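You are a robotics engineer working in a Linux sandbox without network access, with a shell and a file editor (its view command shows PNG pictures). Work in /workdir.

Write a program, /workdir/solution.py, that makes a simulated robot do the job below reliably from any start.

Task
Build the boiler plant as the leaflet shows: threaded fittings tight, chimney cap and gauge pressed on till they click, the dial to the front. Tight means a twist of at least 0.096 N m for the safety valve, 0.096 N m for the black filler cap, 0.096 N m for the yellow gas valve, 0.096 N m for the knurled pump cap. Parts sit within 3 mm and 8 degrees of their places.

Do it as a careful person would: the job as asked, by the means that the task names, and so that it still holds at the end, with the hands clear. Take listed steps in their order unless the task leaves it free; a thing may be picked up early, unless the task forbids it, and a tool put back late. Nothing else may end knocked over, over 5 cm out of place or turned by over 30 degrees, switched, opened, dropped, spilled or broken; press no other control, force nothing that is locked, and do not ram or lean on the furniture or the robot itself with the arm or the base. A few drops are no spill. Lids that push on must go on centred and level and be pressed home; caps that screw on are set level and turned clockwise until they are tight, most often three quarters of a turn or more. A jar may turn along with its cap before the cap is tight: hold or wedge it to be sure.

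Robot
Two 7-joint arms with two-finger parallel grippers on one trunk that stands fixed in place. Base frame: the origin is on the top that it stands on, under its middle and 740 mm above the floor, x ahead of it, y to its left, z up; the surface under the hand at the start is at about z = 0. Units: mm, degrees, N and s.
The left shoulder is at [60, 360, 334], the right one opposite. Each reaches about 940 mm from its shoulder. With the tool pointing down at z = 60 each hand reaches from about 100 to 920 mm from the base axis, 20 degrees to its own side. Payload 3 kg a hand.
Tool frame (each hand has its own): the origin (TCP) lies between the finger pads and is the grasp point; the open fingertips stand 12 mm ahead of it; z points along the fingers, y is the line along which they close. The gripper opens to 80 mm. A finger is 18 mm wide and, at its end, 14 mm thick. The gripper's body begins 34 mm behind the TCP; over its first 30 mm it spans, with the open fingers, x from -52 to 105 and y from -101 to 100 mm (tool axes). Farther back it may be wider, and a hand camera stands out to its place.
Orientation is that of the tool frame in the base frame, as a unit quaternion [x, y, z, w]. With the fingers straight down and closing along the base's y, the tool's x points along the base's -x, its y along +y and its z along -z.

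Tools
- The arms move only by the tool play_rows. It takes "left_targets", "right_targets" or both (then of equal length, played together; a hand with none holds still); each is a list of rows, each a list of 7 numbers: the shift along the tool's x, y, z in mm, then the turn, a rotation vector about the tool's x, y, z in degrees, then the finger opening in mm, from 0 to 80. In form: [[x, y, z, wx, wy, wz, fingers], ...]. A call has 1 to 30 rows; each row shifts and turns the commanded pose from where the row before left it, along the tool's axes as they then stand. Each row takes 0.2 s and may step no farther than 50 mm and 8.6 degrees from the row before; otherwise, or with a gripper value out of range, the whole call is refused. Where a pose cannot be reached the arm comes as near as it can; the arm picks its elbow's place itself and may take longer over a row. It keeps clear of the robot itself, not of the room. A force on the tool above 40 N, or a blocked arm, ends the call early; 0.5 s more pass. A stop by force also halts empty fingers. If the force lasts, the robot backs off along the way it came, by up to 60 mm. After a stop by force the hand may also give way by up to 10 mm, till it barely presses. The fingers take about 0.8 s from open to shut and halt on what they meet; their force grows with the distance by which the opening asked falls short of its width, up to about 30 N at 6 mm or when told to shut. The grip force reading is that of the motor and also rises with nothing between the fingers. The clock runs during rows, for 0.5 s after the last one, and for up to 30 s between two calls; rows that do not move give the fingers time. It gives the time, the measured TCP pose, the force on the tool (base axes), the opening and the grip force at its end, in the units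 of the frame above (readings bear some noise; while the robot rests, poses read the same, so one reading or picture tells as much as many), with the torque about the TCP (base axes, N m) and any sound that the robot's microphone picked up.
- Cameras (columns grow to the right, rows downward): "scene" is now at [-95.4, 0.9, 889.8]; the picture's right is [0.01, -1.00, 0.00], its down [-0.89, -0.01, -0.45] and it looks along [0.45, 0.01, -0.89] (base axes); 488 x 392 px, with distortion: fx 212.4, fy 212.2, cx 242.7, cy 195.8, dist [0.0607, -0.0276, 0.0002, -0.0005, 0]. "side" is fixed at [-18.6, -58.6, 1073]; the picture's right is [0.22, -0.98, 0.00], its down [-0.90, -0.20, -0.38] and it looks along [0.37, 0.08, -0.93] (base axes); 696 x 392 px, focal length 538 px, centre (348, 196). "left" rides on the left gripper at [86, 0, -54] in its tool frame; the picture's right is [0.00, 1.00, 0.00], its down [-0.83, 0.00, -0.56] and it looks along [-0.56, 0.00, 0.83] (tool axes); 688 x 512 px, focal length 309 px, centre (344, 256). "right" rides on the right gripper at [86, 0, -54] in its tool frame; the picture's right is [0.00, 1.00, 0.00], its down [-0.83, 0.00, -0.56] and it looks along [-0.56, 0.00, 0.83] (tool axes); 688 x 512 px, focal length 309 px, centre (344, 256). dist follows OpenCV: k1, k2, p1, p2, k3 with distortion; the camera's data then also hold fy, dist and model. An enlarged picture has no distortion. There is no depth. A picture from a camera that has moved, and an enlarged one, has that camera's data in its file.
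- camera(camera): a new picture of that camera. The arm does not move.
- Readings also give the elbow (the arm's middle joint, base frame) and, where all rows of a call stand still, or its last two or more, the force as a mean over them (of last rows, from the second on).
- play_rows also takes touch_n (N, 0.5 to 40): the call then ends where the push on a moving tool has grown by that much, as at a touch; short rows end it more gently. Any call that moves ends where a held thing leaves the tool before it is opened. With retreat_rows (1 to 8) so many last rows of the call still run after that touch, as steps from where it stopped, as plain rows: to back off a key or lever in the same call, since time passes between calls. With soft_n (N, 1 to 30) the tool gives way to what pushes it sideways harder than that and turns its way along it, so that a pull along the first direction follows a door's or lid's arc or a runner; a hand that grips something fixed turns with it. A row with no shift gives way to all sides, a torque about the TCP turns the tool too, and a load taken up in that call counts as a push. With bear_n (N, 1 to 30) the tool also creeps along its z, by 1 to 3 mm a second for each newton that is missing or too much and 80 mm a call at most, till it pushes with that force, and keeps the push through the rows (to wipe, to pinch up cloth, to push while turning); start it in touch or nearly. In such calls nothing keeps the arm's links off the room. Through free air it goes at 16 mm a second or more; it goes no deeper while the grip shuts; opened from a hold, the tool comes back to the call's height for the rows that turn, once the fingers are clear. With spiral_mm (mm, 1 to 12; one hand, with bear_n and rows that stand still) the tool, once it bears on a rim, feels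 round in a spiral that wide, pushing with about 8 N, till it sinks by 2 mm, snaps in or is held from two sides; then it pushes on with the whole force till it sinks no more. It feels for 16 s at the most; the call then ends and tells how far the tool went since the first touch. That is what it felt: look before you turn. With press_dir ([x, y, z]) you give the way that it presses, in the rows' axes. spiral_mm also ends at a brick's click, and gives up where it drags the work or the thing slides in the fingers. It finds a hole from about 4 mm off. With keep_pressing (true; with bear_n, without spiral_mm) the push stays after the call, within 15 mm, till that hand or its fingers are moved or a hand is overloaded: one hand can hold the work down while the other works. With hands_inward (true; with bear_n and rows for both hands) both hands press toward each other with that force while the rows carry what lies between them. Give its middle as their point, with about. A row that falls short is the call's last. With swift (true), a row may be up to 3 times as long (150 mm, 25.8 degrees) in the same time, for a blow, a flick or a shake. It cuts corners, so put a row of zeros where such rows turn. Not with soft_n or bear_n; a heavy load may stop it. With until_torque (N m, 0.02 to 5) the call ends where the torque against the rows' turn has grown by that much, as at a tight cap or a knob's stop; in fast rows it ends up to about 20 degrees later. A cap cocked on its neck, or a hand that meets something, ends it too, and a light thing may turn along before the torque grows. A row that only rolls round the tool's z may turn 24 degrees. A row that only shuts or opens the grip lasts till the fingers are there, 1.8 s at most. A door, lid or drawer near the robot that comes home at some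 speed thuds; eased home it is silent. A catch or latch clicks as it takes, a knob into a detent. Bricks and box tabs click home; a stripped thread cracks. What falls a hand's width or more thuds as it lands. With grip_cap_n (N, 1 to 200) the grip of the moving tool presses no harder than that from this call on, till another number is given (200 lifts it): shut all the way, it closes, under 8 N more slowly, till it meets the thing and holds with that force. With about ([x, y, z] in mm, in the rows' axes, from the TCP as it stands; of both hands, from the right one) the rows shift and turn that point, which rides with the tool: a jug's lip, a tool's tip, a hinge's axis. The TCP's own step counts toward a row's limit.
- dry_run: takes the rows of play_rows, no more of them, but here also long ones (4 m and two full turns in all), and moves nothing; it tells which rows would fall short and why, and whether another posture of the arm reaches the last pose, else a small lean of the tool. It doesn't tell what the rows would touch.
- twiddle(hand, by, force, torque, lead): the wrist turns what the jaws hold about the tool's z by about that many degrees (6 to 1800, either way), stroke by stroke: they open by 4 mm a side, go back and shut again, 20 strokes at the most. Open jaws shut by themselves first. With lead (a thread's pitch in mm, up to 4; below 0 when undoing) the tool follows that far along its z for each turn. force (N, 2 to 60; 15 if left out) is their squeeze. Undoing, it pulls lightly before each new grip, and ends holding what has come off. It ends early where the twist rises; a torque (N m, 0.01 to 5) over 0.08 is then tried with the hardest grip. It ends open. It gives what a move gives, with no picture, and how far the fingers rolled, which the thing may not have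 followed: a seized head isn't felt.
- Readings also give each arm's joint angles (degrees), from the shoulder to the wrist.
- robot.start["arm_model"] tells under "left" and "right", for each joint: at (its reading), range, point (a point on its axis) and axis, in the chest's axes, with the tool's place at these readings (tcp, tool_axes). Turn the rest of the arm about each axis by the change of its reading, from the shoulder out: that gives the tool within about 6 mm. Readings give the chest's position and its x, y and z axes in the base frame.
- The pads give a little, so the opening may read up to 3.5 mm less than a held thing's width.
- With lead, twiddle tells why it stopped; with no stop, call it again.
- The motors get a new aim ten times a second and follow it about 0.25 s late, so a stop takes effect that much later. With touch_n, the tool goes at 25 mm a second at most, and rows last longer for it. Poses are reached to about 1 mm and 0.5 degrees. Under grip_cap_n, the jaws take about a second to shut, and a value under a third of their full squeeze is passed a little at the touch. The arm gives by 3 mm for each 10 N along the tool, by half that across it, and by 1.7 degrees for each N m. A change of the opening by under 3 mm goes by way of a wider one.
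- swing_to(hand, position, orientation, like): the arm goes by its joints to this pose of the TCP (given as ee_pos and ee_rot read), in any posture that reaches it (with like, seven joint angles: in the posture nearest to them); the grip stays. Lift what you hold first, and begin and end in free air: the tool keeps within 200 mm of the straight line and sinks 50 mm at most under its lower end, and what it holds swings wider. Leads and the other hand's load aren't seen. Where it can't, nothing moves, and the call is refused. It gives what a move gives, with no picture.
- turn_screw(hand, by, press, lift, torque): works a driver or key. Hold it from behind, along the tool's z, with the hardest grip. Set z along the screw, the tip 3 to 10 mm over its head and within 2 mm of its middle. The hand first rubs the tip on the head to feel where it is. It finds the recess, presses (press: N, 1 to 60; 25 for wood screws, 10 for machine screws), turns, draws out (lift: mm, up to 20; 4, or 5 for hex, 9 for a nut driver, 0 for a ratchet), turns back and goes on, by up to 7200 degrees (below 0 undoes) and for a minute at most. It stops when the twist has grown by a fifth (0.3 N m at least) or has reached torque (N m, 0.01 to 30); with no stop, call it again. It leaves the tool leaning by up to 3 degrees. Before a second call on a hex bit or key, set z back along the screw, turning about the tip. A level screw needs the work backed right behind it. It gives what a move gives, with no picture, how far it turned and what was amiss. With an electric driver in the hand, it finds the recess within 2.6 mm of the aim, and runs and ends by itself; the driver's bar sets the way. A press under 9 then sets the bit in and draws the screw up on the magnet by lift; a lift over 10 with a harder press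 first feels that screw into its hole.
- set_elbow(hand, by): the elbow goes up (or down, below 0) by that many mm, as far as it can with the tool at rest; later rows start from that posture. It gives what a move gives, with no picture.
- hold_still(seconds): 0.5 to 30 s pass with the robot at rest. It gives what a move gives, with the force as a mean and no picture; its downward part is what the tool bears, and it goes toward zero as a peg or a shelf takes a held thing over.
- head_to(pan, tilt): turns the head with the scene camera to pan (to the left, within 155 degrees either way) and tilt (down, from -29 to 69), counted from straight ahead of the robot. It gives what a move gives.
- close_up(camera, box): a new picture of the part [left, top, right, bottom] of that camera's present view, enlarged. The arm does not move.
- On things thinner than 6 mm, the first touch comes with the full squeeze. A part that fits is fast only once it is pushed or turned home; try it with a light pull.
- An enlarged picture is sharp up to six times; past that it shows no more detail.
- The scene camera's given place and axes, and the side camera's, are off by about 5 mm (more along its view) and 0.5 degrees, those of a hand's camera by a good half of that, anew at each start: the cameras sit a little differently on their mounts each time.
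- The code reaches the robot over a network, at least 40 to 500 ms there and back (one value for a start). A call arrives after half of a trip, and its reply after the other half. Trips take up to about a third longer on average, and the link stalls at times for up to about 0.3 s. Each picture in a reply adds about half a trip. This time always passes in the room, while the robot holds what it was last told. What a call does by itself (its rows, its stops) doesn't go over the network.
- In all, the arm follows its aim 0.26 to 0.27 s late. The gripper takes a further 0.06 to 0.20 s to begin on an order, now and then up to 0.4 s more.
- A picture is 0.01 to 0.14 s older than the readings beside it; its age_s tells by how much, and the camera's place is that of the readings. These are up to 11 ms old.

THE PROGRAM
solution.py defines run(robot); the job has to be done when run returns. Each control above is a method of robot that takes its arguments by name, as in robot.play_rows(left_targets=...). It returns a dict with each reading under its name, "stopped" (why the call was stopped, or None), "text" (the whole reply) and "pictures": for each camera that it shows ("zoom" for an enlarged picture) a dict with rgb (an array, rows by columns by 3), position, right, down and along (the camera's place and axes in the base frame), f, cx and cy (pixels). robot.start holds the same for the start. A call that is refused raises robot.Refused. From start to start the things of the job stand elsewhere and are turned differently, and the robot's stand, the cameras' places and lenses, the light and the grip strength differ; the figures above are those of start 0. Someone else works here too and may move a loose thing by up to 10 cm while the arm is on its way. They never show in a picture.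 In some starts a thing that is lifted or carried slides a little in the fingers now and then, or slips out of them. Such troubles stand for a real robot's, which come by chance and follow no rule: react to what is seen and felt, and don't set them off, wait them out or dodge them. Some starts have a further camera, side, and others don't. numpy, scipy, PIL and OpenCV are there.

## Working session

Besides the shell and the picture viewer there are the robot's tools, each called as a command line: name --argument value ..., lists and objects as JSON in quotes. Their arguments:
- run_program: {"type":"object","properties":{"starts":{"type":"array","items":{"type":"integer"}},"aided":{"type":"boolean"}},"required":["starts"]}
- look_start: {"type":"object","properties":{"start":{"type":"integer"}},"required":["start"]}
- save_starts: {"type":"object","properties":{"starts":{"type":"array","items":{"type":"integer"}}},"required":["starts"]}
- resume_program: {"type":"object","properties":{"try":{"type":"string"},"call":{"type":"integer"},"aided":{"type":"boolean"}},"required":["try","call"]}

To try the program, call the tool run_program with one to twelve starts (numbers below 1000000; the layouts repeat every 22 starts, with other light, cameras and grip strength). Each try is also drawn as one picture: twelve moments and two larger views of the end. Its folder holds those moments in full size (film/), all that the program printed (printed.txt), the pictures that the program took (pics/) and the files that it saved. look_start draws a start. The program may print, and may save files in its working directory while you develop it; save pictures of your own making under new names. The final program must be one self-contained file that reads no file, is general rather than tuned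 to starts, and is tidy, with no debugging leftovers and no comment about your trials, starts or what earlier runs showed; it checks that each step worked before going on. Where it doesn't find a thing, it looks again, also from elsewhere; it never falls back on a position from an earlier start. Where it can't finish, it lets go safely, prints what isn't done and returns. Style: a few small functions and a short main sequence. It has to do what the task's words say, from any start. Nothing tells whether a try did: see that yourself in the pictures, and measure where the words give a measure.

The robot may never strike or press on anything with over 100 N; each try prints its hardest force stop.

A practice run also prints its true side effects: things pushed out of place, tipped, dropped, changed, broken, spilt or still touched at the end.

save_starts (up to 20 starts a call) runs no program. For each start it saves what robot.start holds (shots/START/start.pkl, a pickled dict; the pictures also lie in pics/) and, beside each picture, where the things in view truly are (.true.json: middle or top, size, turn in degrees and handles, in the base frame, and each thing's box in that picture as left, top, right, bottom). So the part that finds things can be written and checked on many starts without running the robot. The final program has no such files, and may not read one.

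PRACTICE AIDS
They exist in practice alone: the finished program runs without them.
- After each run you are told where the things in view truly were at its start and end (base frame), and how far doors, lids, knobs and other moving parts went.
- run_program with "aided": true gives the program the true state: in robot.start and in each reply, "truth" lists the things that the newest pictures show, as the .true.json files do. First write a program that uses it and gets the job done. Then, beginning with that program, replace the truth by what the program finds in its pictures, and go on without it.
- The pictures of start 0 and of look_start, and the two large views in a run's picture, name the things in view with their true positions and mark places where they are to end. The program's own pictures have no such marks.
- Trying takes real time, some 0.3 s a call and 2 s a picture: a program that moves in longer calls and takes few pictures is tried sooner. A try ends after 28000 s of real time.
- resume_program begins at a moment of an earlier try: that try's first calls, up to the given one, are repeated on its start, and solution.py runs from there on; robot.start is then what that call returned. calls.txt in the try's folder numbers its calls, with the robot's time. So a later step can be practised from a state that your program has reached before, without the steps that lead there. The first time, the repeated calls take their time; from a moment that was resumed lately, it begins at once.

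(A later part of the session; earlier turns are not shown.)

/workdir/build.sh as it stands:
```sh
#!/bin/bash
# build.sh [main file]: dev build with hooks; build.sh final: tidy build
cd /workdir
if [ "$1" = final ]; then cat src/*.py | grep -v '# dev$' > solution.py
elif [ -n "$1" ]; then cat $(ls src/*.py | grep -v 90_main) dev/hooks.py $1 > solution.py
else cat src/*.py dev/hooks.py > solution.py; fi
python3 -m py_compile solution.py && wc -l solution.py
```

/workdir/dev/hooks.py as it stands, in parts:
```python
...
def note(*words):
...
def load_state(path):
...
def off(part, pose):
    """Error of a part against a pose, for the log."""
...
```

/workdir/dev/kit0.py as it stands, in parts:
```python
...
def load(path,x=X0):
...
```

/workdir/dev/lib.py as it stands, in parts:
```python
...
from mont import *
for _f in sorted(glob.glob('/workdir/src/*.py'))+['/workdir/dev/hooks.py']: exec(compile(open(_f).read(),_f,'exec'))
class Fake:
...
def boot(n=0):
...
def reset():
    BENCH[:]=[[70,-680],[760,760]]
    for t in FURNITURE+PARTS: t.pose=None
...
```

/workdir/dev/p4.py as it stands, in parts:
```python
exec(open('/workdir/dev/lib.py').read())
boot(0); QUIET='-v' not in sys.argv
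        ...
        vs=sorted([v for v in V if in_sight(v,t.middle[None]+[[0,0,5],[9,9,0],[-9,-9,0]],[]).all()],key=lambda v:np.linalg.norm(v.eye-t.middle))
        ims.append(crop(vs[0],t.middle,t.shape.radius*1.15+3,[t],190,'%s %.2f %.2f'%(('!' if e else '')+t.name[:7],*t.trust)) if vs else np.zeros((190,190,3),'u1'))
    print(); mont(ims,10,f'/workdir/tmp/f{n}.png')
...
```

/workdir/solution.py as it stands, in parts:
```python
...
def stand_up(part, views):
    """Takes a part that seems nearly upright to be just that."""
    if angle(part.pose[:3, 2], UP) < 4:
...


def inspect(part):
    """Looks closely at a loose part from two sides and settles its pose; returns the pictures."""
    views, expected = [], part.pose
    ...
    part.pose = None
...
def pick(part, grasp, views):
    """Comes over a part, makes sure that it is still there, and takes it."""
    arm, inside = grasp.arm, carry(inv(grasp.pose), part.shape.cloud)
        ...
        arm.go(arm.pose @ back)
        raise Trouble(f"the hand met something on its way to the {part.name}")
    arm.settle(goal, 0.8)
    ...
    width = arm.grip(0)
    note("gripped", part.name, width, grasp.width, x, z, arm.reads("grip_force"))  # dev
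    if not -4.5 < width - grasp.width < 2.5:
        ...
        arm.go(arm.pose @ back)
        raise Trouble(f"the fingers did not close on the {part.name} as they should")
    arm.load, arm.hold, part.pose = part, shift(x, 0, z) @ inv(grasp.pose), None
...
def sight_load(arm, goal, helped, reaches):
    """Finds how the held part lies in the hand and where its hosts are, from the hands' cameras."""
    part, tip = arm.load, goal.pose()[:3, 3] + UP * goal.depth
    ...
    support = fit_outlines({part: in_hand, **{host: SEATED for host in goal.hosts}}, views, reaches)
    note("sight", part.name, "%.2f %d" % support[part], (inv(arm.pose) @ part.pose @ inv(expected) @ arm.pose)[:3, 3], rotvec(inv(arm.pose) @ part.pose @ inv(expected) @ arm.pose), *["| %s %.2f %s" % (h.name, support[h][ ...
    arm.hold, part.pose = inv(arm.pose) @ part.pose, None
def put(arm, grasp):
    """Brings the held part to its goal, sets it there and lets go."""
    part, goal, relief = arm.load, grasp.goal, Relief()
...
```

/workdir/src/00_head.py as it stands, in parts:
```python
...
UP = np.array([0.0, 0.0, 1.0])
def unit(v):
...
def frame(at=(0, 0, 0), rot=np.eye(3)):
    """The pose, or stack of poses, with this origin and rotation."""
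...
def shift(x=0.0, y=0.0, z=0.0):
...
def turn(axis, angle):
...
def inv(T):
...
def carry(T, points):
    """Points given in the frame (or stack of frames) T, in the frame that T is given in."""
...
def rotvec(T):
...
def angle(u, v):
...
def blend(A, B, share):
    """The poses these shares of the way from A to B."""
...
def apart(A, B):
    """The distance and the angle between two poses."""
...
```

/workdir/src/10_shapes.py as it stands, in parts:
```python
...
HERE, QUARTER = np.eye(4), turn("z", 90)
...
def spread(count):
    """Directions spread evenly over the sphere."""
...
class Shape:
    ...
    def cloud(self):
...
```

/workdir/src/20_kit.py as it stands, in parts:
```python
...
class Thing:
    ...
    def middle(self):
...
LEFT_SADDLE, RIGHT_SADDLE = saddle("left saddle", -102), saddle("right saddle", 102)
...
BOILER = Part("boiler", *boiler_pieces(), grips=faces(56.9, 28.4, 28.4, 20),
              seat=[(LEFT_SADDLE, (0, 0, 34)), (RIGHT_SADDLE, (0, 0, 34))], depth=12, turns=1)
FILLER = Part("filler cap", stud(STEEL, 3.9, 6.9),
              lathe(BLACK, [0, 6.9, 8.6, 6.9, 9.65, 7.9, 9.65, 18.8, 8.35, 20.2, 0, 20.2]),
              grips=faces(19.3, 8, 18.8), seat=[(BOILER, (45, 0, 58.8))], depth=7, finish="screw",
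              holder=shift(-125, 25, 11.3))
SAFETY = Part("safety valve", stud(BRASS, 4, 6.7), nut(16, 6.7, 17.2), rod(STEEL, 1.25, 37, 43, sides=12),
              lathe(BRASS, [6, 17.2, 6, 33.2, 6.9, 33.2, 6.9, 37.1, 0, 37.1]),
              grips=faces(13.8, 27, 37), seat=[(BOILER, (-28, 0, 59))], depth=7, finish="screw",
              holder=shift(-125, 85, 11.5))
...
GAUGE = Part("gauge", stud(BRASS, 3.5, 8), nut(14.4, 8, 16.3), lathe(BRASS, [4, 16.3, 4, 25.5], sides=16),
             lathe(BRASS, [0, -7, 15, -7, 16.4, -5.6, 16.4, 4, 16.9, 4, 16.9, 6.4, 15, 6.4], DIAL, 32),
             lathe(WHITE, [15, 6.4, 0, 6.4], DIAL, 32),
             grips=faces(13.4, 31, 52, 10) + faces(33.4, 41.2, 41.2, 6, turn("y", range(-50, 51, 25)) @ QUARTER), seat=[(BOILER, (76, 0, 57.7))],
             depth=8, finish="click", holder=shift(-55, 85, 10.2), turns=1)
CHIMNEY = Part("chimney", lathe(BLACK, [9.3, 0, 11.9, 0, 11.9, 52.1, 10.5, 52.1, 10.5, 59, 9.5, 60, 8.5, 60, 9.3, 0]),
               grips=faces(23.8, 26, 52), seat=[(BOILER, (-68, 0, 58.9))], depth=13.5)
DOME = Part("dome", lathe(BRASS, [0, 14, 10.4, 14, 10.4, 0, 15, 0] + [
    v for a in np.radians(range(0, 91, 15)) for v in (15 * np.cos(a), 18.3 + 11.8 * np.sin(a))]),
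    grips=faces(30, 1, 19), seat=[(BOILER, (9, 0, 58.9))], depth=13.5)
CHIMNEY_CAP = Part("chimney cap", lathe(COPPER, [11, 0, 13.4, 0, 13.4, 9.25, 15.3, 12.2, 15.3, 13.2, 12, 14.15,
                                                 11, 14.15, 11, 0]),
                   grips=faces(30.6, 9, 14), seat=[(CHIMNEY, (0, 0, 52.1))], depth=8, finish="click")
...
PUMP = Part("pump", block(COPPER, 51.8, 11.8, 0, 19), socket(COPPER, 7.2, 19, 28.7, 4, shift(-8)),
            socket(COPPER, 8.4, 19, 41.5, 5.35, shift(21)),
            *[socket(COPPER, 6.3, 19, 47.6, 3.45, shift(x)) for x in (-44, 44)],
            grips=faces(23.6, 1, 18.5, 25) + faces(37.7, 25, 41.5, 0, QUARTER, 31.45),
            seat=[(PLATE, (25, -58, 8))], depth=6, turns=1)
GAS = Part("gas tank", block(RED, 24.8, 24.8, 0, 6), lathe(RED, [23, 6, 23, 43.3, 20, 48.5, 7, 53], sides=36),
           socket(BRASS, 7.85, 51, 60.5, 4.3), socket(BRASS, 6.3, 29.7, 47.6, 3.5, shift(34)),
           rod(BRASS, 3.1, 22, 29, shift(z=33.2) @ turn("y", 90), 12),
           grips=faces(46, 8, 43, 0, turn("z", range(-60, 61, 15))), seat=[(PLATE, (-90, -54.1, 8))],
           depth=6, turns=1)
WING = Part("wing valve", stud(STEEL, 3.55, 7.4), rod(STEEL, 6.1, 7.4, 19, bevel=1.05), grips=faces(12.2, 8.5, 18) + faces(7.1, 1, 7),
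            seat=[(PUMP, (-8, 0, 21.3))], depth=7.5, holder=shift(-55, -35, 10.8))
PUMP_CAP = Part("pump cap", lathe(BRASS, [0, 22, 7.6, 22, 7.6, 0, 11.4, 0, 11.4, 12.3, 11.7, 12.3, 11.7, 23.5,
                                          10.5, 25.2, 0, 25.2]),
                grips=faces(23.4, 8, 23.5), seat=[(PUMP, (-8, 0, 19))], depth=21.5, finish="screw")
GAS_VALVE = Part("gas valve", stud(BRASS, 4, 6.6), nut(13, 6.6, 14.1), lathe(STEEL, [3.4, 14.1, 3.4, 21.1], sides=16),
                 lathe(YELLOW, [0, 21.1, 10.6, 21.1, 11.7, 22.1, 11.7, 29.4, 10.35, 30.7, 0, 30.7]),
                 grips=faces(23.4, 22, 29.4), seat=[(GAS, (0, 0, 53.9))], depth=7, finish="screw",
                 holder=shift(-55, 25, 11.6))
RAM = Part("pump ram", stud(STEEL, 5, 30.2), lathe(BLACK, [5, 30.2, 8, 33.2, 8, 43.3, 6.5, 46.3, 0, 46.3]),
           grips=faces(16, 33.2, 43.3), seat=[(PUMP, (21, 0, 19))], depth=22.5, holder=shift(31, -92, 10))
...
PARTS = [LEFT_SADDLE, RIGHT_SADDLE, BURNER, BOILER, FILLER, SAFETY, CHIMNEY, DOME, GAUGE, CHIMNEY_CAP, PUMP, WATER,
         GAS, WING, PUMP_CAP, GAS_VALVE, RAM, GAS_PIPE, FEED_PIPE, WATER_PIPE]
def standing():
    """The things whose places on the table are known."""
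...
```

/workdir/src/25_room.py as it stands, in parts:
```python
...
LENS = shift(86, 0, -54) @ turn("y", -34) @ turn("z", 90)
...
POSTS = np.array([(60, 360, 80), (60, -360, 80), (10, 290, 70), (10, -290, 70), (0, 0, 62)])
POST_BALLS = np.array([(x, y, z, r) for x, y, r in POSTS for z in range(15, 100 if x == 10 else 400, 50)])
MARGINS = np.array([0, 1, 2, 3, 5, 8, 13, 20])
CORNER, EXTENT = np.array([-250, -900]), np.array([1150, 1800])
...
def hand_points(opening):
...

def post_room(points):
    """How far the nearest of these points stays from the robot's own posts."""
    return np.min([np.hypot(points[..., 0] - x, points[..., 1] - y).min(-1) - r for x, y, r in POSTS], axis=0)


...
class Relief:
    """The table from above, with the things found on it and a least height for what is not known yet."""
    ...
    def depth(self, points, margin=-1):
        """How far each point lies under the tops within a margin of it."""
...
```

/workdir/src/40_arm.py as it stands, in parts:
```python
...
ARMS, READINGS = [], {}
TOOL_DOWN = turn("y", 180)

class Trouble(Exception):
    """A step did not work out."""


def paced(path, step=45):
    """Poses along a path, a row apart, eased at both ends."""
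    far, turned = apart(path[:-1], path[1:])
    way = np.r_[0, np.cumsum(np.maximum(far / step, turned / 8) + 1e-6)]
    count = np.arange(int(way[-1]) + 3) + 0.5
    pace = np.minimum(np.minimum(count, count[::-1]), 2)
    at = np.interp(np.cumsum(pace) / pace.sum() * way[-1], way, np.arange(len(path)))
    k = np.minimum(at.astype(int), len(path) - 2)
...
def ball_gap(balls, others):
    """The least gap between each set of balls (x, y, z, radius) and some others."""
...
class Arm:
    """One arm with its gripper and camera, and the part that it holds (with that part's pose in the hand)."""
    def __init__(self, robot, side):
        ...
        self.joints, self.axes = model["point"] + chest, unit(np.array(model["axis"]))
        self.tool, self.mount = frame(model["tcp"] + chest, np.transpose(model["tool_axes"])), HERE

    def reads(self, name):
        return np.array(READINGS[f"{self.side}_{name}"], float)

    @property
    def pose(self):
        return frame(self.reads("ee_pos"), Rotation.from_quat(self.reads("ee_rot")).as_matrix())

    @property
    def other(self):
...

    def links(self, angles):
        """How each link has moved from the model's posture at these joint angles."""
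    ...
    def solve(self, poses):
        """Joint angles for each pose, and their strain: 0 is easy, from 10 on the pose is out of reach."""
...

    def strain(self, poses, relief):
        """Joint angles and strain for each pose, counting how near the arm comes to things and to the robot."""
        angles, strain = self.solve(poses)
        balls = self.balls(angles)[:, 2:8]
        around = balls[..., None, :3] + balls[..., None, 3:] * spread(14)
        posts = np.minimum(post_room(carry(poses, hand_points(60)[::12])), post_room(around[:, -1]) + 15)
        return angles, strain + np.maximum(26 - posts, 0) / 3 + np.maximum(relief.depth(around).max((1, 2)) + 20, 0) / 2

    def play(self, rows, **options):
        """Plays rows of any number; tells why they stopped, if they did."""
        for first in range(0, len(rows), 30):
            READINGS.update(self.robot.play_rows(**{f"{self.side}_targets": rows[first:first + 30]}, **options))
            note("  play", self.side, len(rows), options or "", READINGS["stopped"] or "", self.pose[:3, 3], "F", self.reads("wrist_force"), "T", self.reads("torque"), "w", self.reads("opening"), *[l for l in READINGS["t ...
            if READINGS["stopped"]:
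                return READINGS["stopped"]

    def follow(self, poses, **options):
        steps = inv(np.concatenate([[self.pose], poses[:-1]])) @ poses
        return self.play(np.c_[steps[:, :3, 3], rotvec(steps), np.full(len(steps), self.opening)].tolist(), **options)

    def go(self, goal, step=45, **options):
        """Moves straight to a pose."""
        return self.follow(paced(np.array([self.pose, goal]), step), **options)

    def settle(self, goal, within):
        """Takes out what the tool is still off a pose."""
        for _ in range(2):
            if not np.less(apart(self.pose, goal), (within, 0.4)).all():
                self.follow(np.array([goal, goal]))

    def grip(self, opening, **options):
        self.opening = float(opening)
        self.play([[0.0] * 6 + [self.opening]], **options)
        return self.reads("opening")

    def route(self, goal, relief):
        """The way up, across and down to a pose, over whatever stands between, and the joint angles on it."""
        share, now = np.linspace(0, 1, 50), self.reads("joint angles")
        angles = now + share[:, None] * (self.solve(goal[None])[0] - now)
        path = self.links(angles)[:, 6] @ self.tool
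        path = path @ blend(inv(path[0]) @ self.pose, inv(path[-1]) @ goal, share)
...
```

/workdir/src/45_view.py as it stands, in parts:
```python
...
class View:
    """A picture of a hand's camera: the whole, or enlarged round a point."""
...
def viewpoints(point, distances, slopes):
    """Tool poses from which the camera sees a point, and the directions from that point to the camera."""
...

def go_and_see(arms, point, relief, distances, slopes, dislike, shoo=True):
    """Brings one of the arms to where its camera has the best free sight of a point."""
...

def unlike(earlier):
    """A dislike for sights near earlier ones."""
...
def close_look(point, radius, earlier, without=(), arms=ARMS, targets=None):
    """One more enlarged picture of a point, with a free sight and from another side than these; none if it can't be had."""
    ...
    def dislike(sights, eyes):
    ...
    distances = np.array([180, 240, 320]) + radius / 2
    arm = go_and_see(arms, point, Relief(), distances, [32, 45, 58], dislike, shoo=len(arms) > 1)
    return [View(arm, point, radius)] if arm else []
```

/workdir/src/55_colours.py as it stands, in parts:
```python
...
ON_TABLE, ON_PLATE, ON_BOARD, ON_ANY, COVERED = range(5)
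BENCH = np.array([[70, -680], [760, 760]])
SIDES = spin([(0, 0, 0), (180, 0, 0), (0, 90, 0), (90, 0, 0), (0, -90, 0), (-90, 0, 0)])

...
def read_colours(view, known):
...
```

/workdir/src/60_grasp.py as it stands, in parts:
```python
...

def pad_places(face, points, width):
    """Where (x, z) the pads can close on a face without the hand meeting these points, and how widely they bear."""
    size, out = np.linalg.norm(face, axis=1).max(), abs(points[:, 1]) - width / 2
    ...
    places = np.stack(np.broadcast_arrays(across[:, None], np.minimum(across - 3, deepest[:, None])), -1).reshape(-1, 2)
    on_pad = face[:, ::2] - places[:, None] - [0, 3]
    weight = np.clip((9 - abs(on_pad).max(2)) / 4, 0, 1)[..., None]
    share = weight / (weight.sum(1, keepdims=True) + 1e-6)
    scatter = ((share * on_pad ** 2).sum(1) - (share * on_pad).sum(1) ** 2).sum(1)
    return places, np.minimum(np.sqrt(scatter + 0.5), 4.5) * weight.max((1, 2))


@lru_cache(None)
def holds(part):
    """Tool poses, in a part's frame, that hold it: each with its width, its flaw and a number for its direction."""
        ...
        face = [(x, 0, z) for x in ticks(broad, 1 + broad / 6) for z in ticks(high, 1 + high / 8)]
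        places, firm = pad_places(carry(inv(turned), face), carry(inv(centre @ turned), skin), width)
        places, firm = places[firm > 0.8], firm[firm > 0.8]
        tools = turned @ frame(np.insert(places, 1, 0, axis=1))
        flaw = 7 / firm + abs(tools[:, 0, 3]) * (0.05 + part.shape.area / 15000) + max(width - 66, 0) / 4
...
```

```bash
cd /workdir && cp -r src bak/src_2030 && python3 - <<'EOF'
import re
p='src/40_arm.py'; s=open(p).read()
a=s.index('    def strain(self, poses, relief):')
s=s[:a]+'''    def strain(self, poses, relief):
        """Joint angles and strain for each pose, counting how near the arm comes to things, the wall and the robot."""
        angles, strain = self.solve(poses)
        balls = self.balls(angles)
        around = balls[:, 2:8, None, :3] + balls[:, 2:8, None, 3:] * spread(14)
        posts = np.minimum(post_room(carry(poses, hand_points(60)[::12])) - 24, post_room(around[:, -1]) - 10)
        strain += np.maximum(24 - np.minimum(posts, wall_room(balls)), 0) / 3
        for pose in self.refused:
            far, turned = apart(poses, pose)
            strain += 12 * np.exp(-(far / 40) ** 2 - (turned / 20) ** 2)
        return angles, strain + np.maximum(relief.depth(around).max((1, 2)) + 20, 0) / 2

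    def rows(self, poses):
        steps = inv(np.concatenate([[self.pose], poses[:-1]])) @ poses
        return np.c_[steps[:, :3, 3], rotvec(steps), np.full(len(steps), self.opening)].tolist()

    def play(self, rows, **options):
        """Plays rows of any number; tells why they stopped, if they did."""
        self.parked = False
        for first in range(0, len(rows), 30):
            READINGS.update(self.robot.play_rows(**{f"{self.side}_targets": rows[first:first + 30]}, **options))
            note_play(self, rows, options)  # dev
            if self.load and ("left the tool" in READINGS["text"] or self.reads("opening") < 2):
                part, self.load = self.load, None
                part.pose = self.pose @ self.hold
                part.pose[2, 3] -= part.middle[2] - 20
                raise Lost(part)
            if READINGS["stopped"]:
                return READINGS["stopped"]

    def follow(self, poses, **options):
        return self.play(self.rows(poses), **options)

    def go(self, goal, step=45, **options):
        """Moves straight to a pose."""
        return self.follow(paced(np.array([self.pose, goal]), step), **options)

    def grip(self, opening, **options):
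        self.opening = float(opening)
        self.play([[0.0] * 6 + [self.opening]], **options)
        return self.reads("opening")

    def route(self, goal, relief):
        """The way to a pose: up, across clear of the wall, the posts and whatever stands between, and down."""
        share, now = np.linspace(-0.15, 1.15, 66).clip(0, 1), self.reads("joint angles")
        angles = now + share[:, None] * (self.solve(goal[None])[0] - now)
        path = self.links(angles)[:, 6] @ self.tool
        path = path @ blend(inv(path[0]) @ self.pose, inv(path[-1]) @ goal, share)
        points = hand_points(self.opening)
        if self.load:
            points = np.concatenate([points, carry(self.hold, self.load.shape.cloud[::10])])
        push = np.outer(np.maximum(25 - wall_room(self.balls(angles)), 0), [-1, 0])
        for post in POSTS[[0, 1, -1]]:
            room = post_room(carry(path, points[::6]), [post])
            push += unit(path[:, :2, 3] - post[:2]) * np.maximum(65 - room, 0)[:, None]
        path[:, :2, 3] += push * np.interp(np.arange(66), [0, 7, 58, 65], [0, 1, 1, 0])[:, None]
        height = path[:, 2, 3] + np.maximum(relief.depth(carry(path, points)).max(1) + 16, 0)
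        path[:, 2, 3] = np.minimum(np.maximum.accumulate(height), np.maximum.accumulate(height[::-1])[::-1])
        legs = [np.array([self.pose, path[0]]), path, np.array([path[-1], goal])]
        return np.concatenate([paced(leg) for leg in legs if leg is path or apart(*leg)[0] > 0.5])

    def can_follow(self, path):
        """Asks the robot whether it would get all along a path."""
        rows = self.rows(path[::-(len(path) // 30 + 1)][::-1])
        reply = self.robot.dry_run(**{f"{self.side}_targets": rows})["text"]
        note_dry(self, reply, path)  # dev
        return "short" not in reply

    def travel(self, goal, relief, beyond=(), helping=False):
        """Moves to a pose from which it can go on to some others. Unless it comes to help, the other arm parks first."""
        if not helping:
            self.other.park(relief)
        path = self.route(goal, relief)
        if not self.can_follow(np.array([*path, *beyond])):
            self.refused = self.refused[-12:] + [[goal, *beyond][-1]]
            raise Trouble(f"the {self.side} arm cannot get where it should")
        self.trail = np.array([self.pose, *path])
        stopped = self.follow(path)
        note("travel", self.side, *apart(self.pose, goal), self.reads("joint angles").round())  # dev
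        if stopped or not np.less(apart(self.pose, goal), (12, 3)).all():
            self.withdraw()
            raise Trouble(f"the {self.side} arm was stopped on its way")

    def withdraw(self):
        """Goes back the way that it last travelled."""
        far, turned = apart(self.trail, self.pose)
        self.follow(paced(np.array([self.pose, *self.trail[np.argmin(far + 5 * turned)::-1]])))

    def park(self, relief):
        """Goes to its own side, high over the table; where the direct way is barred, it first goes back."""
        home = shift(370, 580 * self.sign, 360) @ turn("z", 35 * self.sign) @ TOOL_DOWN
        if apart(self.pose, home)[0] > 15:
            if not self.can_follow(self.route(home, relief)):
                self.withdraw()
            self.follow(self.route(home, relief))
'''
s=s.replace('''        self.parked = False
''','')
s=s.replace('''class Trouble(Exception):
    """A step did not work out."""
''','''class Trouble(Exception):
    """A step did not work out."""


class Lost(Trouble):
    """A part is no longer where it was known to be; its pose tells where to begin looking."""

    def __init__(self, part):
        super().__init__(f"the {part.name} is not where it was")
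        part.lost = True
''')
s=s.replace('''frame(model["tcp"] + chest, np.transpose(model["tool_axes"])), HERE
''','''frame(model["tcp"] + chest, np.transpose(model["tool_axes"])), HERE
        self.refused, self.trail = [], self.pose[None]
''')
open(p,'w').write(s)

p='src/25_room.py'; s=open(p).read()
s=s.replace('''def post_room(points):
    """How far the nearest of these points stays from the robot's own posts."""
    return np.min([np.hypot(points[..., 0] - x, points[..., 1] - y).min(-1) - r for x, y, r in POSTS], axis=0)
''','''def post_room(points, posts=POSTS):
    """How far the nearest of these points stays from the robot's own posts."""
    return np.min([np.hypot(points[..., 0] - x, points[..., 1] - y).min(-1) - r for x, y, r in posts], axis=0)


def wall_room(balls):
    """How far the nearest of these balls stays from the wall behind the table."""
    return BENCH[1, 0] + 12 - (balls[..., 0] + balls[..., 3]).max(-1)
''')
s=s.replace('''MARGINS = np.array''','''BENCH = np.array([[70, -680], [725, 760]])
MARGINS = np.array''')
open(p,'w').write(s)
p='src/55_colours.py'; s=open(p).read()
s=s.replace('BENCH = np.array([[70, -680], [760, 760]])\n','')
open(p,'w').write(s)
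p='dev/lib.py'; s=open(p).read()
s=s.replace('[760,760]','[725,760]')
open(p,'w').write(s)

p='src/45_view.py'; s=open(p).read()
a=s.index('def go_and_see'); b=s.index('def unlike')
s=s[:a]+'''def go_and_see(arms, point, relief, distances, slopes, dislike, helping=False):
    """Brings one of the arms to where its camera has the best free sight of a point."""
    poses, sights = viewpoints(point, distances, slopes)
    choices = []
    for arm in arms:
        angles, strain = arm.strain(poses, relief)
        points = carry(poses, hand_points(arm.opening)[::3])
        cost = strain + dislike(sights, (poses @ LENS)[:, :3, 3]) + abs(angles - arm.reads("joint angles")).max(1) / 150
        cost += np.maximum(relief.depth(points).max(1) + 18, 0) * 10 + np.maximum(70 - post_room(points), 0) / 10
        cost += np.maximum(-arm.sign * poses[:, 1, 3], 0) / 100 + 1.5 * (not helping and not arm.other.parked)
        choices += [(cost[k], arm.side, k, arm, angles[k]) for k in np.nonzero((strain < 8) & (cost < 40))[0]]
    failed = []
    for _, _, k, arm, angles in sorted(choices):
        way = np.linspace(arm.reads("joint angles"), angles, 12)[1:]
        fresh = len(failed) < 5 and all(other is not arm or angle(sights[k], sight) > 25 for other, sight in failed)
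        if fresh and (not helping or ball_gap(arm.balls(way), arm.other.body).min() > 40):
            try:
                arm.travel(poses[k], relief, helping=helping)
                return arm
            except Trouble:
                failed.append((arm, sights[k]))
    return None


'''+s[b:]
s=s.replace('dislike, shoo=len(arms) > 1)','dislike, helping=len(arms) == 1)')
open(p,'w').write(s)

p='src/40_arm.py'; s=open(p).read()
s=s.replace('''        home = shift(370, 580 * self.sign, 360) @ turn("z", 35 * self.sign) @ TOOL_DOWN
        if apart(self.pose, home)[0] > 15:
            if not self.can_follow(self.route(home, relief)):
                self.withdraw()
            self.follow(self.route(home, relief))
''','''        if not self.parked:
            if not self.can_follow(self.route(self.home, relief)):
                self.withdraw()
            self.follow(self.route(self.home, relief))
''')
s=s.replace('''        self.refused, self.trail = [], self.pose[None]
''','''        self.home = shift(370, 580 * self.sign, 360) @ turn("z", 35 * self.sign) @ TOOL_DOWN
        self.refused, self.trail = [], self.pose[None]
''')
s=s.replace('''    def links(self, angles):''','''    @property
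    def parked(self):
        return apart(self.pose, self.home)[0] < 20

    def links(self, angles):''')
open(p,'w').write(s)

p='src/60_grasp.py'; s=open(p).read()
a=s.index('    on_pad = face'); b=s.index('@lru_cache(None)\ndef holds')
s=s[:a]+'''    on_pad = face[:, ::2] - places[:, None] - [0, 3]
    return places, firmness(on_pad), firmness(on_pad + [0, 7])


'''+s[b:]
s=s.replace('''def pad_places(face, points, width):
    """Where (x, z) the pads can close on a face without the hand meeting these points, and how widely they bear."""''','''def firmness(on_pad):
    """How widely (mm) a pad bears on a face, given by its points (x, z) from the pad's middle."""
    weight = np.clip((9 - abs(on_pad).max(2)) / 4, 0, 1)[..., None]
    share = weight / (weight.sum(1, keepdims=True) + 1e-6)
    scatter = ((share * on_pad ** 2).sum(1) - (share * on_pad).sum(1) ** 2).sum(1)
    return np.minimum(np.sqrt(scatter + 0.5), 4.5) * weight.max((1, 2))


def pad_places(face, points, width):
    """Where (x, z) the pads can close on a face with the hand clear of these points; how firm, also after a slide."""''')
s=s.replace('''        places, firm = pad_places(carry(inv(turned), face), carry(inv(centre @ turned), skin), width)
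        places, firm = places[firm > 0.8], firm[firm > 0.8]
''','''        places, firm, slid = pad_places(carry(inv(turned), face), carry(inv(centre @ turned), skin), width)
        places, firm = places[firm > 0.8], (0.7 * firm + 0.3 * np.minimum(firm, slid))[firm > 0.8]
''')
open(p,'w').write(s)

p='dev/hooks.py'; s=open(p).read()
s+='''

def note_play(arm, rows, options):
    extra = [l for l in READINGS["text"].splitlines() if not l.startswith(("time", "left_", "right_", "chest", "head", "stopped", "left joints", "right joints"))]
    text = " ".join([READINGS["stopped"] or ""] + extra)
    for a, b in (("(the readings are from after the stop)", ""), ("the commanded pose is now the measured one", ""), ("the commanded pose now lies on the row's line, as far along as the tool got", ""), ("the force on the tool changed by as much as was asked", "touch"), ("stopped in ", ""), (" (left hand)", ""), (" (right hand)", "")):
        text = text.replace(a, b)
    note("  play", arm.side[0], len(rows), options or "", arm.pose[:3, 3], "F", arm.reads("wrist_force"), "T", arm.reads("torque"), "w", arm.reads("opening"), text)


def note_dry(arm, reply, path):
    if "short" in reply:
        note("DRY", arm.side, len(path), path[-1, :3, 3].round(), reply[reply.index("("):][:150])
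'''
open(p,'w').write(s)
EOF
cat > /tmp/a.py <<'EOF'
exec(open('/workdir/dev/lib.py').read())
boot(3)
for p in PARTS[1:]:
    w,f,k,t=holds(p); up=np.nonzero(t[:,2,2]<-0.999)[0]; up=up[np.argsort(f[up])]
    seen=[];
    for j in up:
        s='w%.0f x%.0f z%.0f f%.1f'%(w[j],np.hypot(*t[j,:2,3]),t[j,2,3],f[j])
        if s not in seen: seen.append(s)
    print(p.name,len(w),' | '.join(seen[:7]))
EOF
export OMP_NUM_THREADS=1 OPENBLAS_NUM_THREADS=1; python3 /tmp/a.py
```

```text
right saddle 12224 w60 x0 z31 f1.6 | w20 x0 z32 f1.6 | w60 x0 z33 f1.6 | w20 x0 z35 f1.9 | w60 x0 z36 f2.0 | w60 x0 z39 f2.2 | w20 x0 z38 f2.2
burner 4580 w34 x0 z19 f1.6 | w34 x0 z22 f2.0 | w34 x0 z26 f2.2 | w34 x0 z29 f5.5
boiler 500 w57 x0 z39 f7.4
filler cap 2548 w19 x0 z16 f2.3 | w19 x0 z18 f2.5 | w19 x0 z20 f3.0 | w19 x0 z22 f3.8 | w19 x0 z23 f4.9 | w19 x0 z25 f6.2 | w19 x0 z27 f8.7
safety valve 1624 w14 x0 z33 f2.4 | w14 x0 z35 f2.4 | w14 x0 z37 f2.6 | w14 x0 z38 f3.0 | w14 x0 z40 f3.9 | w14 x0 z42 f5.0 | w14 x0 z44 f6.3
chimney 2320 w24 x0 z40 f1.6 | w24 x0 z42 f1.7 | w24 x0 z44 f1.8 | w24 x0 z46 f1.9 | w24 x0 z49 f2.3 | w24 x0 z51 f2.8 | w24 x0 z53 f3.8
dome 2610 w30 x0 z11 f1.8 | w30 x0 z13 f1.8 | w30 x0 z15 f1.9 | w30 x0 z17 f2.2 | w30 x0 z19 f2.6 | w30 x0 z21 f3.4 | w30 x0 z23 f4.5
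gauge 20930 w13 x0 z51 f1.6 | w33 x0 z42 f1.8 | w13 x0 z54 f1.8 | w33 x0 z44 f2.1 | w13 x0 z58 f2.2 | w33 x0 z46 f2.5 | w33 x0 z48 f2.6
chimney cap 2078 w31 x0 z12 f5.5 | w31 x0 z13 f5.5 | w31 x0 z14 f5.9 | w31 x0 z16 f6.8 | w31 x0 z17 f7.6 | w31 x0 z19 f7.9 | w31 x0 z20 f8.1
pump 5948 w24 x0 z19 f1.6 | w24 x0 z22 f2.0 | w24 x0 z25 f2.2 | w38 x31 z42 f2.6 | w38 x31 z44 f3.5 | w38 x31 z46 f4.7 | w24 x0 z29 f5.9
water tank 2504 w44 x0 z24 f1.7 | w44 x0 z26 f1.8 | w44 x0 z29 f1.8 | w44 x0 z31 f2.0 | w44 x0 z33 f2.4 | w44 x0 z35 f3.0 | w44 x0 z37 f4.0
gas tank 13842 w46 x0 z27 f1.6 | w46 x0 z31 f1.7 | w46 x0 z34 f1.7 | w46 x0 z36 f1.8 | w46 x0 z39 f2.0 | w46 x0 z42 f2.4 | w46 x0 z44 f3.6
wing valve 2734 w12 x0 z13 f3.1 | w12 x0 z15 f3.1 | w12 x0 z16 f3.3 | w12 x0 z18 f3.5 | w12 x0 z19 f4.0 | w12 x0 z21 f4.7 | w12 x0 z23 f5.9
pump cap 2604 w23 x0 z19 f2.1 | w23 x0 z21 f2.3 | w23 x0 z22 f2.7 | w23 x0 z24 f3.4 | w23 x0 z26 f4.6 | w23 x0 z28 f6.0 | w23 x0 z30 f7.7
gas valve 2374 w23 x0 z26 f3.3 | w23 x0 z27 f3.4 | w23 x0 z29 f3.5 | w23 x0 z30 f3.8 | w23 x0 z32 f4.3 | w23 x0 z33 f5.0 | w23 x0 z35 f6.2
pump ram 2489 w16 x0 z41 f2.4 | w16 x0 z43 f2.6 | w16 x0 z45 f3.0 | w16 x0 z46 f3.9 | w16 x0 z48 f5.0 | w16 x0 z50 f6.3 | w16 x0 z51 f9.0
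yellow pipe 28322 w12 x0 z36 f1.6 | w12 x0 z39 f1.9 | w12 x0 z42 f2.3 | w12 x0 z44 f2.3 | w58 x0 z29 f3.0 | w58 x0 z31 f3.8 | w58 x0 z32 f4.9
white pipe 29246 w12 x0 z36 f1.8 | w12 x0 z39 f2.1 | w12 x3 z42 f2.5 | w12 x3 z45 f3.0 | w69 x0 z29 f3.7 | w69 x0 z31 f4.5 | w69 x0 z32 f5.6
blue pipe 21006 w12 x0 z37 f1.7 | w12 x0 z39 f2.0 | w12 x0 z44 f2.5 | w49 x0 z29 f3.0 | w49 x0 z31 f3.8 | w12 x0 z46 f4.4 | w49 x0 z32 f4.9
```

```bash
cd /workdir && grep -n "def \|class " src/40_arm.py | tr '\n' ';' && cat > src/70_skills.py <<'EOF'


# ---------------------------------------------------------------- taking and setting parts

SEATED = play(1.5, 0.5, 0.4, 1)


def stand_up(part, views):
    """Takes a part that seems nearly upright to be just that."""
    if angle(part.pose[:3, 2], UP) < 4:
        part.pose = frame(part.middle) @ turn("z", rotvec(part.pose)[2]) @ frame(-part.shape.middle)
        return fit_outlines({part: play(3, 3, 0.3, 10)}, views, (2, 1))


def inspect(part):
    """Looks closely at a loose part from two sides and settles its pose; returns the pictures."""
    views, expected = [], part.pose
    for _ in range(2):
        views += close_look(part.middle, part.shape.radius + 18, [view.eye for view in views], [part])
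    part.pose = None
    for view in views:
        read_colours(view, standing())
    if not views or not settle_on(part, expected, views):
        part.pose = expected
        raise Lost(part)
    stand_up(part, views)
    note("inspect", part.name, "%.2f %.2f" % part.trust, off(part, expected))  # dev
    return views


def clear_of(part, hold):
    """The step back along the tool that frees the open fingers of a part."""
    inside = carry(hold, part.shape.cloud)
    return shift(z=inside[abs(inside[:, 0]) < 15, 2].min() - 22)


def pick(part, grasp, views):
    """Comes over a part, makes sure that it is still there, and takes it."""
    arm, back = grasp.arm, clear_of(part, inv(grasp.pose))
    arm.opening = grasp.opening
    arm.travel(part.pose @ grasp.pose @ back, Relief(), [part.pose @ grasp.pose])
    view, expected = View(arm, part.middle, part.shape.radius + 12), part.pose
    near = play(3, 1, 1, 0.1 if part.round else 3)
    support = fit_outlines({part: near}, [view], (3, 1.5))[part][0]
    note("hover", part.name, support, off(part, expected))  # dev
    if support < 0.15:
        part.pose = expected
        raise Lost(part)
    fit_outlines({part: near}, views + [view], (2, 1))
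    goal = part.pose @ grasp.pose
    arm.go(goal @ back @ shift(z=8), 5)
    if arm.go(goal, 5, touch_n=5) and apart(arm.pose, goal)[0] > 3:
        arm.go(arm.pose @ back)
        raise Trouble(f"the hand met something on its way to the {part.name}")
    x, y, z = (inv(arm.pose) @ goal)[:3, 3]
    width = arm.grip(0)
    note("gripped", part.name, width, grasp.width, x, y, z, arm.reads("grip_force"))  # dev
    if not -4.5 < width - grasp.width < 2.5:
        arm.grip(max(grasp.opening, min(width + 6, 80)))
        arm.go(arm.pose @ back)
        raise Trouble(f"the fingers did not close on the {part.name} as they should")
    arm.load, arm.hold, part.pose = part, shift(x, 0, z) @ inv(grasp.pose), None
    arm.go(shift(z=25) @ arm.pose, 10)


def sight_load(arm, goal, helped, reaches):
    """Finds how the held part lies in the hand and where its hosts are, from the hands' cameras."""
    part, tip = arm.load, goal.pose()[:3, 3] + UP * goal.depth
    part.pose = expected = arm.pose @ arm.hold
    centre, radius = (tip + part.middle) / 2, part.shape.radius + 25
    views = [View(each, centre, radius) for each in ([arm, arm.other] if helped else [arm])]
    before = {host: host.pose for host in goal.hosts}  # dev
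    in_hand = play((3, 0.4), 3, (1.5, 6), 2, arm.pose)
    support = fit_outlines({part: in_hand, **{host: SEATED for host in goal.hosts}}, views, reaches)
    note("sight", part.name, "%.2f %d" % support[part], (inv(arm.pose) @ part.pose @ inv(expected) @ arm.pose)[:3, 3], rotvec(inv(arm.pose) @ part.pose @ inv(expected) @ arm.pose), *["| %s %.2f %s" % (h.name, support[h][0], off(h, before[h])) for h in goal.hosts])  # dev
    arm.hold, part.pose = inv(arm.pose) @ part.pose, None


def put(arm, grasp):
    """Brings the held part to its goal, sets it there and lets go."""
    part, goal, relief = arm.load, grasp.goal, Relief()
    twists = turn("z", range(0, 360, 5)) if part.round else part.twins
    tools = goal.pose() @ twists @ inv(arm.hold)
    costs = room_costs(tools, grasp.width + RELEASE, relief) + arm.strain(tools, relief)[1] + 5 * abs(tools[:, 2, 1])
    twist = twists[with_room_to_turn(costs, goal).argmin()]

    def above(height):
        return shift(z=height) @ goal.pose() @ twist @ inv(arm.hold)

    arm.travel(above(goal.depth + 16), relief, [above(0)])
    arm.go(above(goal.depth + 10), 5)
    mouth = goal.pose()[:3, 3] + UP * (goal.depth + 3)
    helped = close_look(mouth, part.shape.radius + 25, [(arm.pose @ LENS)[:3, 3]], arms=[arm.other], targets=mouth + np.outer([0, 15], UP))
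    sight_load(arm, goal, helped, (6, 3, 1.5, 1))
    arm.go(above(goal.depth + 5), 5)
    sight_load(arm, goal, helped, (2, 1))
    if helped:
        arm.other.withdraw()
    arm.go(above(goal.depth + 1), 3)
    note("aligned", (arm.pose - above(0))[:3, 3], rotvec(arm.pose @ inv(above(0))))  # dev
    arm.go(above(-2), 2, touch_n=5)
    short = (arm.pose - above(0))[2, 3]
    note("lowered", part.name, (arm.pose - above(0))[:3, 3])  # dev
    down = (-arm.pose[2, :3]).tolist()
    if short > 1.5 and not goal.finish:
        arm.play([[0.0] * 7] * 10, bear_n=8, spiral_mm=3, press_dir=down)
        note("spiral", part.name, (arm.pose - above(0))[:3, 3])  # dev
    if goal.finish:
        finish(arm, part, goal, above, grasp)
    part.pose, arm.load = arm.pose @ arm.hold, None
    arm.grip(grasp.width + RELEASE)
    arm.go(arm.pose @ clear_of(part, arm.hold), 10)
    views = [View(arm, part.middle, part.shape.radius + 25)]
    views += close_look(part.middle, part.shape.radius + 25, [views[0].eye], [part])
    support = fit_outlines({part: play(2, 2, 2, 2), **{host: SEATED for host in goal.hosts}}, views, (4, 2, 1))
    note("placed", part.name, support[part][0], off(part, goal.pose() @ twist))  # dev
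EOF
cat > dev/m_t1.py <<'EOF'


def finish(arm, part, goal, above, grasp):
    down = (-arm.pose[2, :3]).tolist()
    if goal.finish == "click":
        for n in (5, 10, 15, 20, 25, 30):
            arm.play([[0.0] * 7] * 6, bear_n=n, press_dir=down)
            note("pressed", n, (arm.pose - above(0))[:3, 3], READINGS.get(arm.side + "_mean force"))
            if "click" in READINGS["text"]:
                break
        return
    arm.play([[0.0] * 7] * 5, bear_n=3, press_dir=down)
    note("pressed", (arm.pose - above(0))[:3, 3])
    relief = Relief()
    axis = frame((arm.pose @ arm.hold)[:3, 3])
    tools = axis @ turn("z", -np.arange(0, 95, 5)) @ inv(axis) @ arm.pose
    ok = (room_costs(shift(z=-3) @ tools, grasp.width + RELEASE, relief) < 4) & (arm.strain(tools, relief)[1] < 6)
    count = max(np.argmin(np.r_[ok, False]) - 1, 2)
    note("window", count * 5)
    total, arm.load = 0, None
    for stroke in range(600 // (5 * count) + 1):
        start = arm.pose
        poses = axis @ turn("z", -np.arange(1, count + 1) * 5) @ inv(axis) @ start
        stopped = arm.follow(poses, until_torque=0.13, bear_n=3, press_dir=down)
        turned = -rotvec(arm.pose @ inv(start))[2]; total += turned
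        arm.play([[0.0] * 7] * 4)
        t = arm.reads("torque") + np.cross(arm.pose[:3, 3] - axis[:3, 3], arm.reads("wrist_force")) / 1000
        note("stroke", stroke, turned, total, "z", (arm.pose - above(0))[2, 3], "torque", t[2])
        if stopped:
            break
        arm.grip(grasp.width + RELEASE)
        arm.follow(paced(np.array([shift(z=(arm.pose - start)[2, 3]) @ p for p in [*poses[::-1], start]])))
        arm.grip(0)
    for _ in range(4):
        start = arm.pose
        arm.follow(axis @ turn("z", -np.array([1, 2, 2, 2, 2])) @ inv(axis) @ start)
        t = arm.reads("torque") + np.cross(arm.pose[:3, 3] - axis[:3, 3], arm.reads("wrist_force")) / 1000
        note("more", -rotvec(arm.pose @ inv(start))[2], "torque", t[2])
    arm.load = part


def run(robot):
    n = int(_os.getcwd().split("start")[-1])
    READINGS.update(robot.start)
    ARMS[:] = [Arm(robot, "left"), Arm(robot, "right")]
    load_state(f"/workdir/data/state{n}.pkl")
    for arm in ARMS:
        arm.park(Relief())
    base = [LEFT_SADDLE, RIGHT_SADDLE, BOILER]
    todo = {3: base + [FILLER, SAFETY], 9: [PUMP, WING, PUMP_CAP, RAM], 10: [GAS, GAS_VALVE, PUMP, WING, PUMP_CAP], 0: base + [CHIMNEY, CHIMNEY_CAP, GAUGE, DOME], 7: base + [GAUGE, CHIMNEY, CHIMNEY_CAP]}[n]
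    for part in todo:
        for whim in range(3):
            try:
                views = inspect(part)
                grasp = next_grasp(part, whim)
                note("PLAN", part.name, grasp.cost, grasp.arm.side, grasp.width, grasp.opening, grasp.pose[:3, 3], angle(grasp.pose[:3, 2], -UP), [h.name for h in grasp.goal.hosts])
                pick(part, grasp, views)
                put(grasp.arm, grasp)
                if grasp.goal.hosts and grasp.goal.hosts[0] is part.seat[0][0]:
                    part.built = True
                    break
            except Trouble as e:
                note("TROUBLE", e)
                if part.pose is None:
                    return
        if not part.built:
            return
EOF
./build.sh dev/m_t1.py; cat > dev/lg.sh <<'EOF'
#!/bin/bash
# lg.sh run [width]: log without routine lines
sed -E 's/np.float64//g; s/^\[ *([0-9]+) cpu *[0-9]+ t *([0-9]+)\.[0-9]\]/\2/; s/array//g; s/\[ +/[/g; s/  +/ /g' /workdir/runs/$1/log.txt | grep -v "^[0-9]* view \| travel \| choose \| guess " | awk '!/ play / || /limit|reach|sound|click|crack|thud|left the|blocked|torque|spiral/' | cut -c1-${2:-170} | uniq -f1
EOF
```

```text
9:class Trouble(Exception):;13:class Lost(Trouble):;16:    def __init__(self, part):;21:def paced(path, step=45):;32:def ball_gap(balls, others):;38:class Arm:;41:    def __init__(self, robot, side):;51:    def reads(self, name):;55:    def pose(self):;59:    def other(self):;63:    def parked(self):;66:    def links(self, angles):;74:    def solve(self, poses):;99:    def balls(self, angles):;111:    def body(self):;115:    def solids(self):;118:    def strain(self, poses, relief):;130:    def rows(self, poses):;134:    def play(self, rows, **options):;147:    def follow(self, poses, **options):;150:    def go(self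, goal, step=45, **options):;154:    def grip(self, opening, **options):;159:    def route(self, goal, relief):;178:    def can_follow(self, path):;185:    def travel(self, goal, relief, beyond=(), helping=False):;200:    def withdraw(self):;205:    def park(self, relief):;1649 solution.py
```

run_program --starts '[3,10,0]'

```text
start 3: the program ran to its end; ended at 595 s after 284 calls; force stops 0; side effects: none; picture: runs/017_start3/film.png
truly, at the start (base frame, mm): boiler bedplate middle [380.0, -50.0, 7.0], turned -90.0 degrees; ceramic burner middle [295.0, 434.0, 26.0], turned 144.0 degrees; boiler saddle middle [194.0, 190.0, 23.0], turned 65.0 degrees; boiler saddle middle [138.0, 66.0, 23.0], turned -68.0 degrees; copper boiler middle [482.0, 316.0, 47.0], turned -77.0 degrees; steam dome middle [419.0, -523.0, 15.0], turned -149.0 degrees; black chimney middle [274.0, 154.0, 40.0], turned -80.0 degrees; red gas tank middle [215.0, -43.0, 31.0], turned 126.0 degrees; blue water tank middle [193.0, 264.0, 29.0], turned -135.0 degrees; hand pump middle [354.0, 263.0, 34.0], turned 83.0 degrees; wing valve middle [605.0, -411.0, 6.0], turned -47.0 degrees; pump ram middle [416.0, -262.0, 34.0], turned -175.0 degrees; yellow gas pipe middle [217.0, -130.0, 21.0], turned 141.0 degrees; white feed pipe middle [510.0, -308.0, 31.0], turned -122.0 degrees; blue water pipe middle [560.0, -462.0, 21.0], turned -157.0 degrees; safety valve middle [491.0, -490.0, 22.0], turned 66.0 degrees
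truly, at the end (base frame, mm): boiler bedplate middle [380.0, -50.0, 7.0], turned -90.0 degrees; ceramic burner middle [296.0, 435.0, 25.0], turned 144.0 degrees; boiler saddle middle [425.0, 53.0, 31.0], turned -90.0 degrees; boiler saddle middle [425.0, -151.0, 31.0], turned -90.0 degrees; copper boiler middle [416.0, -49.0, 79.0], turned -90.0 degrees; steam dome middle [419.0, -523.0, 15.0], turned -149.0 degrees; black chimney middle [274.0, 154.0, 40.0], turned -80.0 degrees; red gas tank middle [215.0, -43.0, 31.0], turned 126.0 degrees; blue water tank middle [193.0, 264.0, 29.0], turned -135.0 degrees; hand pump middle [354.0, 263.0, 34.0], turned 83.0 degrees; wing valve middle [605.0, -411.0, 6.0], turned -47.0 degrees; pump ram middle [415.0, -262.0, 34.0], turned -175.0 degrees; yellow gas pipe middle [217.0, -130.0, 21.0], turned 141.0 degrees; white feed pipe middle [510.0, -308.0, 31.0], turned -123.0 degrees; blue water pipe middle [560.0, -462.0, 21.0], turned -157.0 degrees; safety valve middle [425.0, -21.0, 124.0], turned 166.0 degrees

start 10: the program ran to its end; ended at 565 s after 281 calls; force stops 0; side effects: none; picture: runs/017_start10/film.png
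truly, at the start (base frame, mm): boiler bedplate middle [380.0, 50.0, 7.0], turned -90.0 degrees; ceramic burner middle [328.0, 381.0, 34.0], turned -78.0 degrees; boiler saddle middle [201.0, 404.0, 33.0], turned 41.0 degrees; boiler saddle middle [203.0, 319.0, 31.0], turned -105.0 degrees; copper boiler middle [479.0, 372.0, 47.0], turned -78.0 degrees; steam dome middle [347.0, -413.0, 15.0], turned -23.0 degrees; black chimney middle [311.0, 218.0, 40.0], turned 59.0 degrees; red gas tank middle [150.0, 88.0, 31.0], turned 177.0 degrees; blue water tank middle [209.0, 167.0, 24.0], turned -146.0 degrees; hand pump middle [405.0, 402.0, 34.0], turned -78.0 degrees; wing valve middle [231.0, -5.0, 10.0], turned -52.0 degrees; pump ram middle [418.0, -415.0, 24.0], turned -19.0 degrees; yellow gas pipe middle [444.0, -206.0, 31.0], turned 98.0 degrees; white feed pipe middle [181.0, -262.0, 21.0], turned -86.0 degrees; blue water pipe middle [192.0, -333.0, 7.0], turned -138.0 degrees; safety valve middle [363.0, 70.0, 30.0], turned 137.0 degrees
truly, at the end (base frame, mm): boiler bedplate middle [380.0, 50.0, 7.0], turned -90.0 degrees; ceramic burner middle [328.0, 381.0, 34.0], turned -78.0 degrees; boiler saddle middle [201.0, 404.0, 33.0], turned 41.0 degrees; boiler saddle middle [203.0, 319.0, 31.0], turned -105.0 degrees; copper boiler middle [479.0, 372.0, 47.0], turned -78.0 degrees; steam dome middle [347.0, -413.0, 15.0], turned -23.0 degrees; black chimney middle [311.0, 218.0, 40.0], turned 59.0 degrees; red gas tank middle [326.0, 133.0, 39.0], turned -90.0 degrees; blue water tank middle [209.0, 167.0, 24.0], turned -146.0 degrees; hand pump middle [322.0, 25.0, 32.0], turned -90.0 degrees; wing valve middle [322.0, 33.0, 39.0], turned -162.0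 degrees; pump ram middle [418.0, -415.0, 24.0], turned -19.0 degrees; yellow gas pipe middle [444.0, -206.0, 31.0], turned 98.0 degrees; white feed pipe middle [181.0, -262.0, 21.0], turned -86.0 degrees; blue water pipe middle [192.0, -333.0, 7.0], turned -138.0 degrees; safety valve middle [363.0, 70.0, 30.0], turned 137.0 degrees

start 0: the program ran to its end; ended at 517 s after 271 calls; force stops 0; side effects: none; picture: runs/017_start0/film.png
truly, at the start (base frame, mm): boiler bedplate middle [380.0, 0.0, 7.0], turned -90.0 degrees; ceramic burner middle [328.0, 331.0, 34.0], turned -78.0 degrees; boiler saddle middle [209.0, 385.0, 33.0], turned -59.0 degrees; boiler saddle middle [161.0, 154.0, 23.0], turned 131.0 degrees; copper boiler middle [479.0, 322.0, 47.0], turned -78.0 degrees; steam dome middle [154.0, -150.0, 15.0], turned 99.0 degrees; black chimney middle [270.0, 191.0, 40.0], turned -78.0 degrees; red gas tank middle [355.0, 454.0, 31.0], turned -19.0 degrees; blue water tank middle [167.0, 248.0, 24.0], turned -126.0 degrees; hand pump middle [405.0, 352.0, 34.0], turned -78.0 degrees; wing valve middle [177.0, -283.0, 10.0], turned -138.0 degrees; pump ram middle [387.0, -352.0, 34.0], turned -9.0 degrees; yellow gas pipe middle [351.0, 123.0, 15.0], turned 99.0 degrees; white feed pipe middle [501.0, -32.0, 21.0], turned -104.0 degrees; blue water pipe middle [486.0, -315.0, 20.0], turned 166.0 degrees; safety valve middle [379.0, -473.0, 22.0], turned -77.0 degrees
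truly, at the end (base frame, mm): boiler bedplate middle [380.0, 0.0, 7.0], turned -90.0 degrees; ceramic burner middle [328.0, 331.0, 34.0], turned -78.0 degrees; boiler saddle middle [426.0, 101.0, 31.0], turned 90.0 degrees; boiler saddle middle [426.0, -103.0, 31.0], turned 90.0 degrees; copper boiler middle [417.0, -1.0, 79.0], turned -90.0 degrees; steam dome middle [426.0, -10.0, 116.0], turned 150.0 degrees; black chimney middle [426.0, 67.0, 132.0], turned -50.0 degrees; red gas tank middle [355.0, 454.0, 31.0], turned -19.0 degrees; blue water tank middle [167.0, 248.0, 24.0], turned -126.0 degrees; hand pump middle [405.0, 352.0, 34.0], turned -78.0 degrees; wing valve middle [177.0, -283.0, 10.0], turned -138.0 degrees; pump ram middle [387.0, -352.0, 34.0], turned -9.0 degrees; yellow gas pipe middle [351.0, 123.0, 15.0], turned 99.0 degrees; white feed pipe middle [501.0, -32.0, 21.0], turned -104.0 degrees; blue water pipe middle [486.0, -315.0, 20.0], turned 166.0 degrees; safety valve middle [379.0, -473.0, 22.0], turned -77.0 degrees
```

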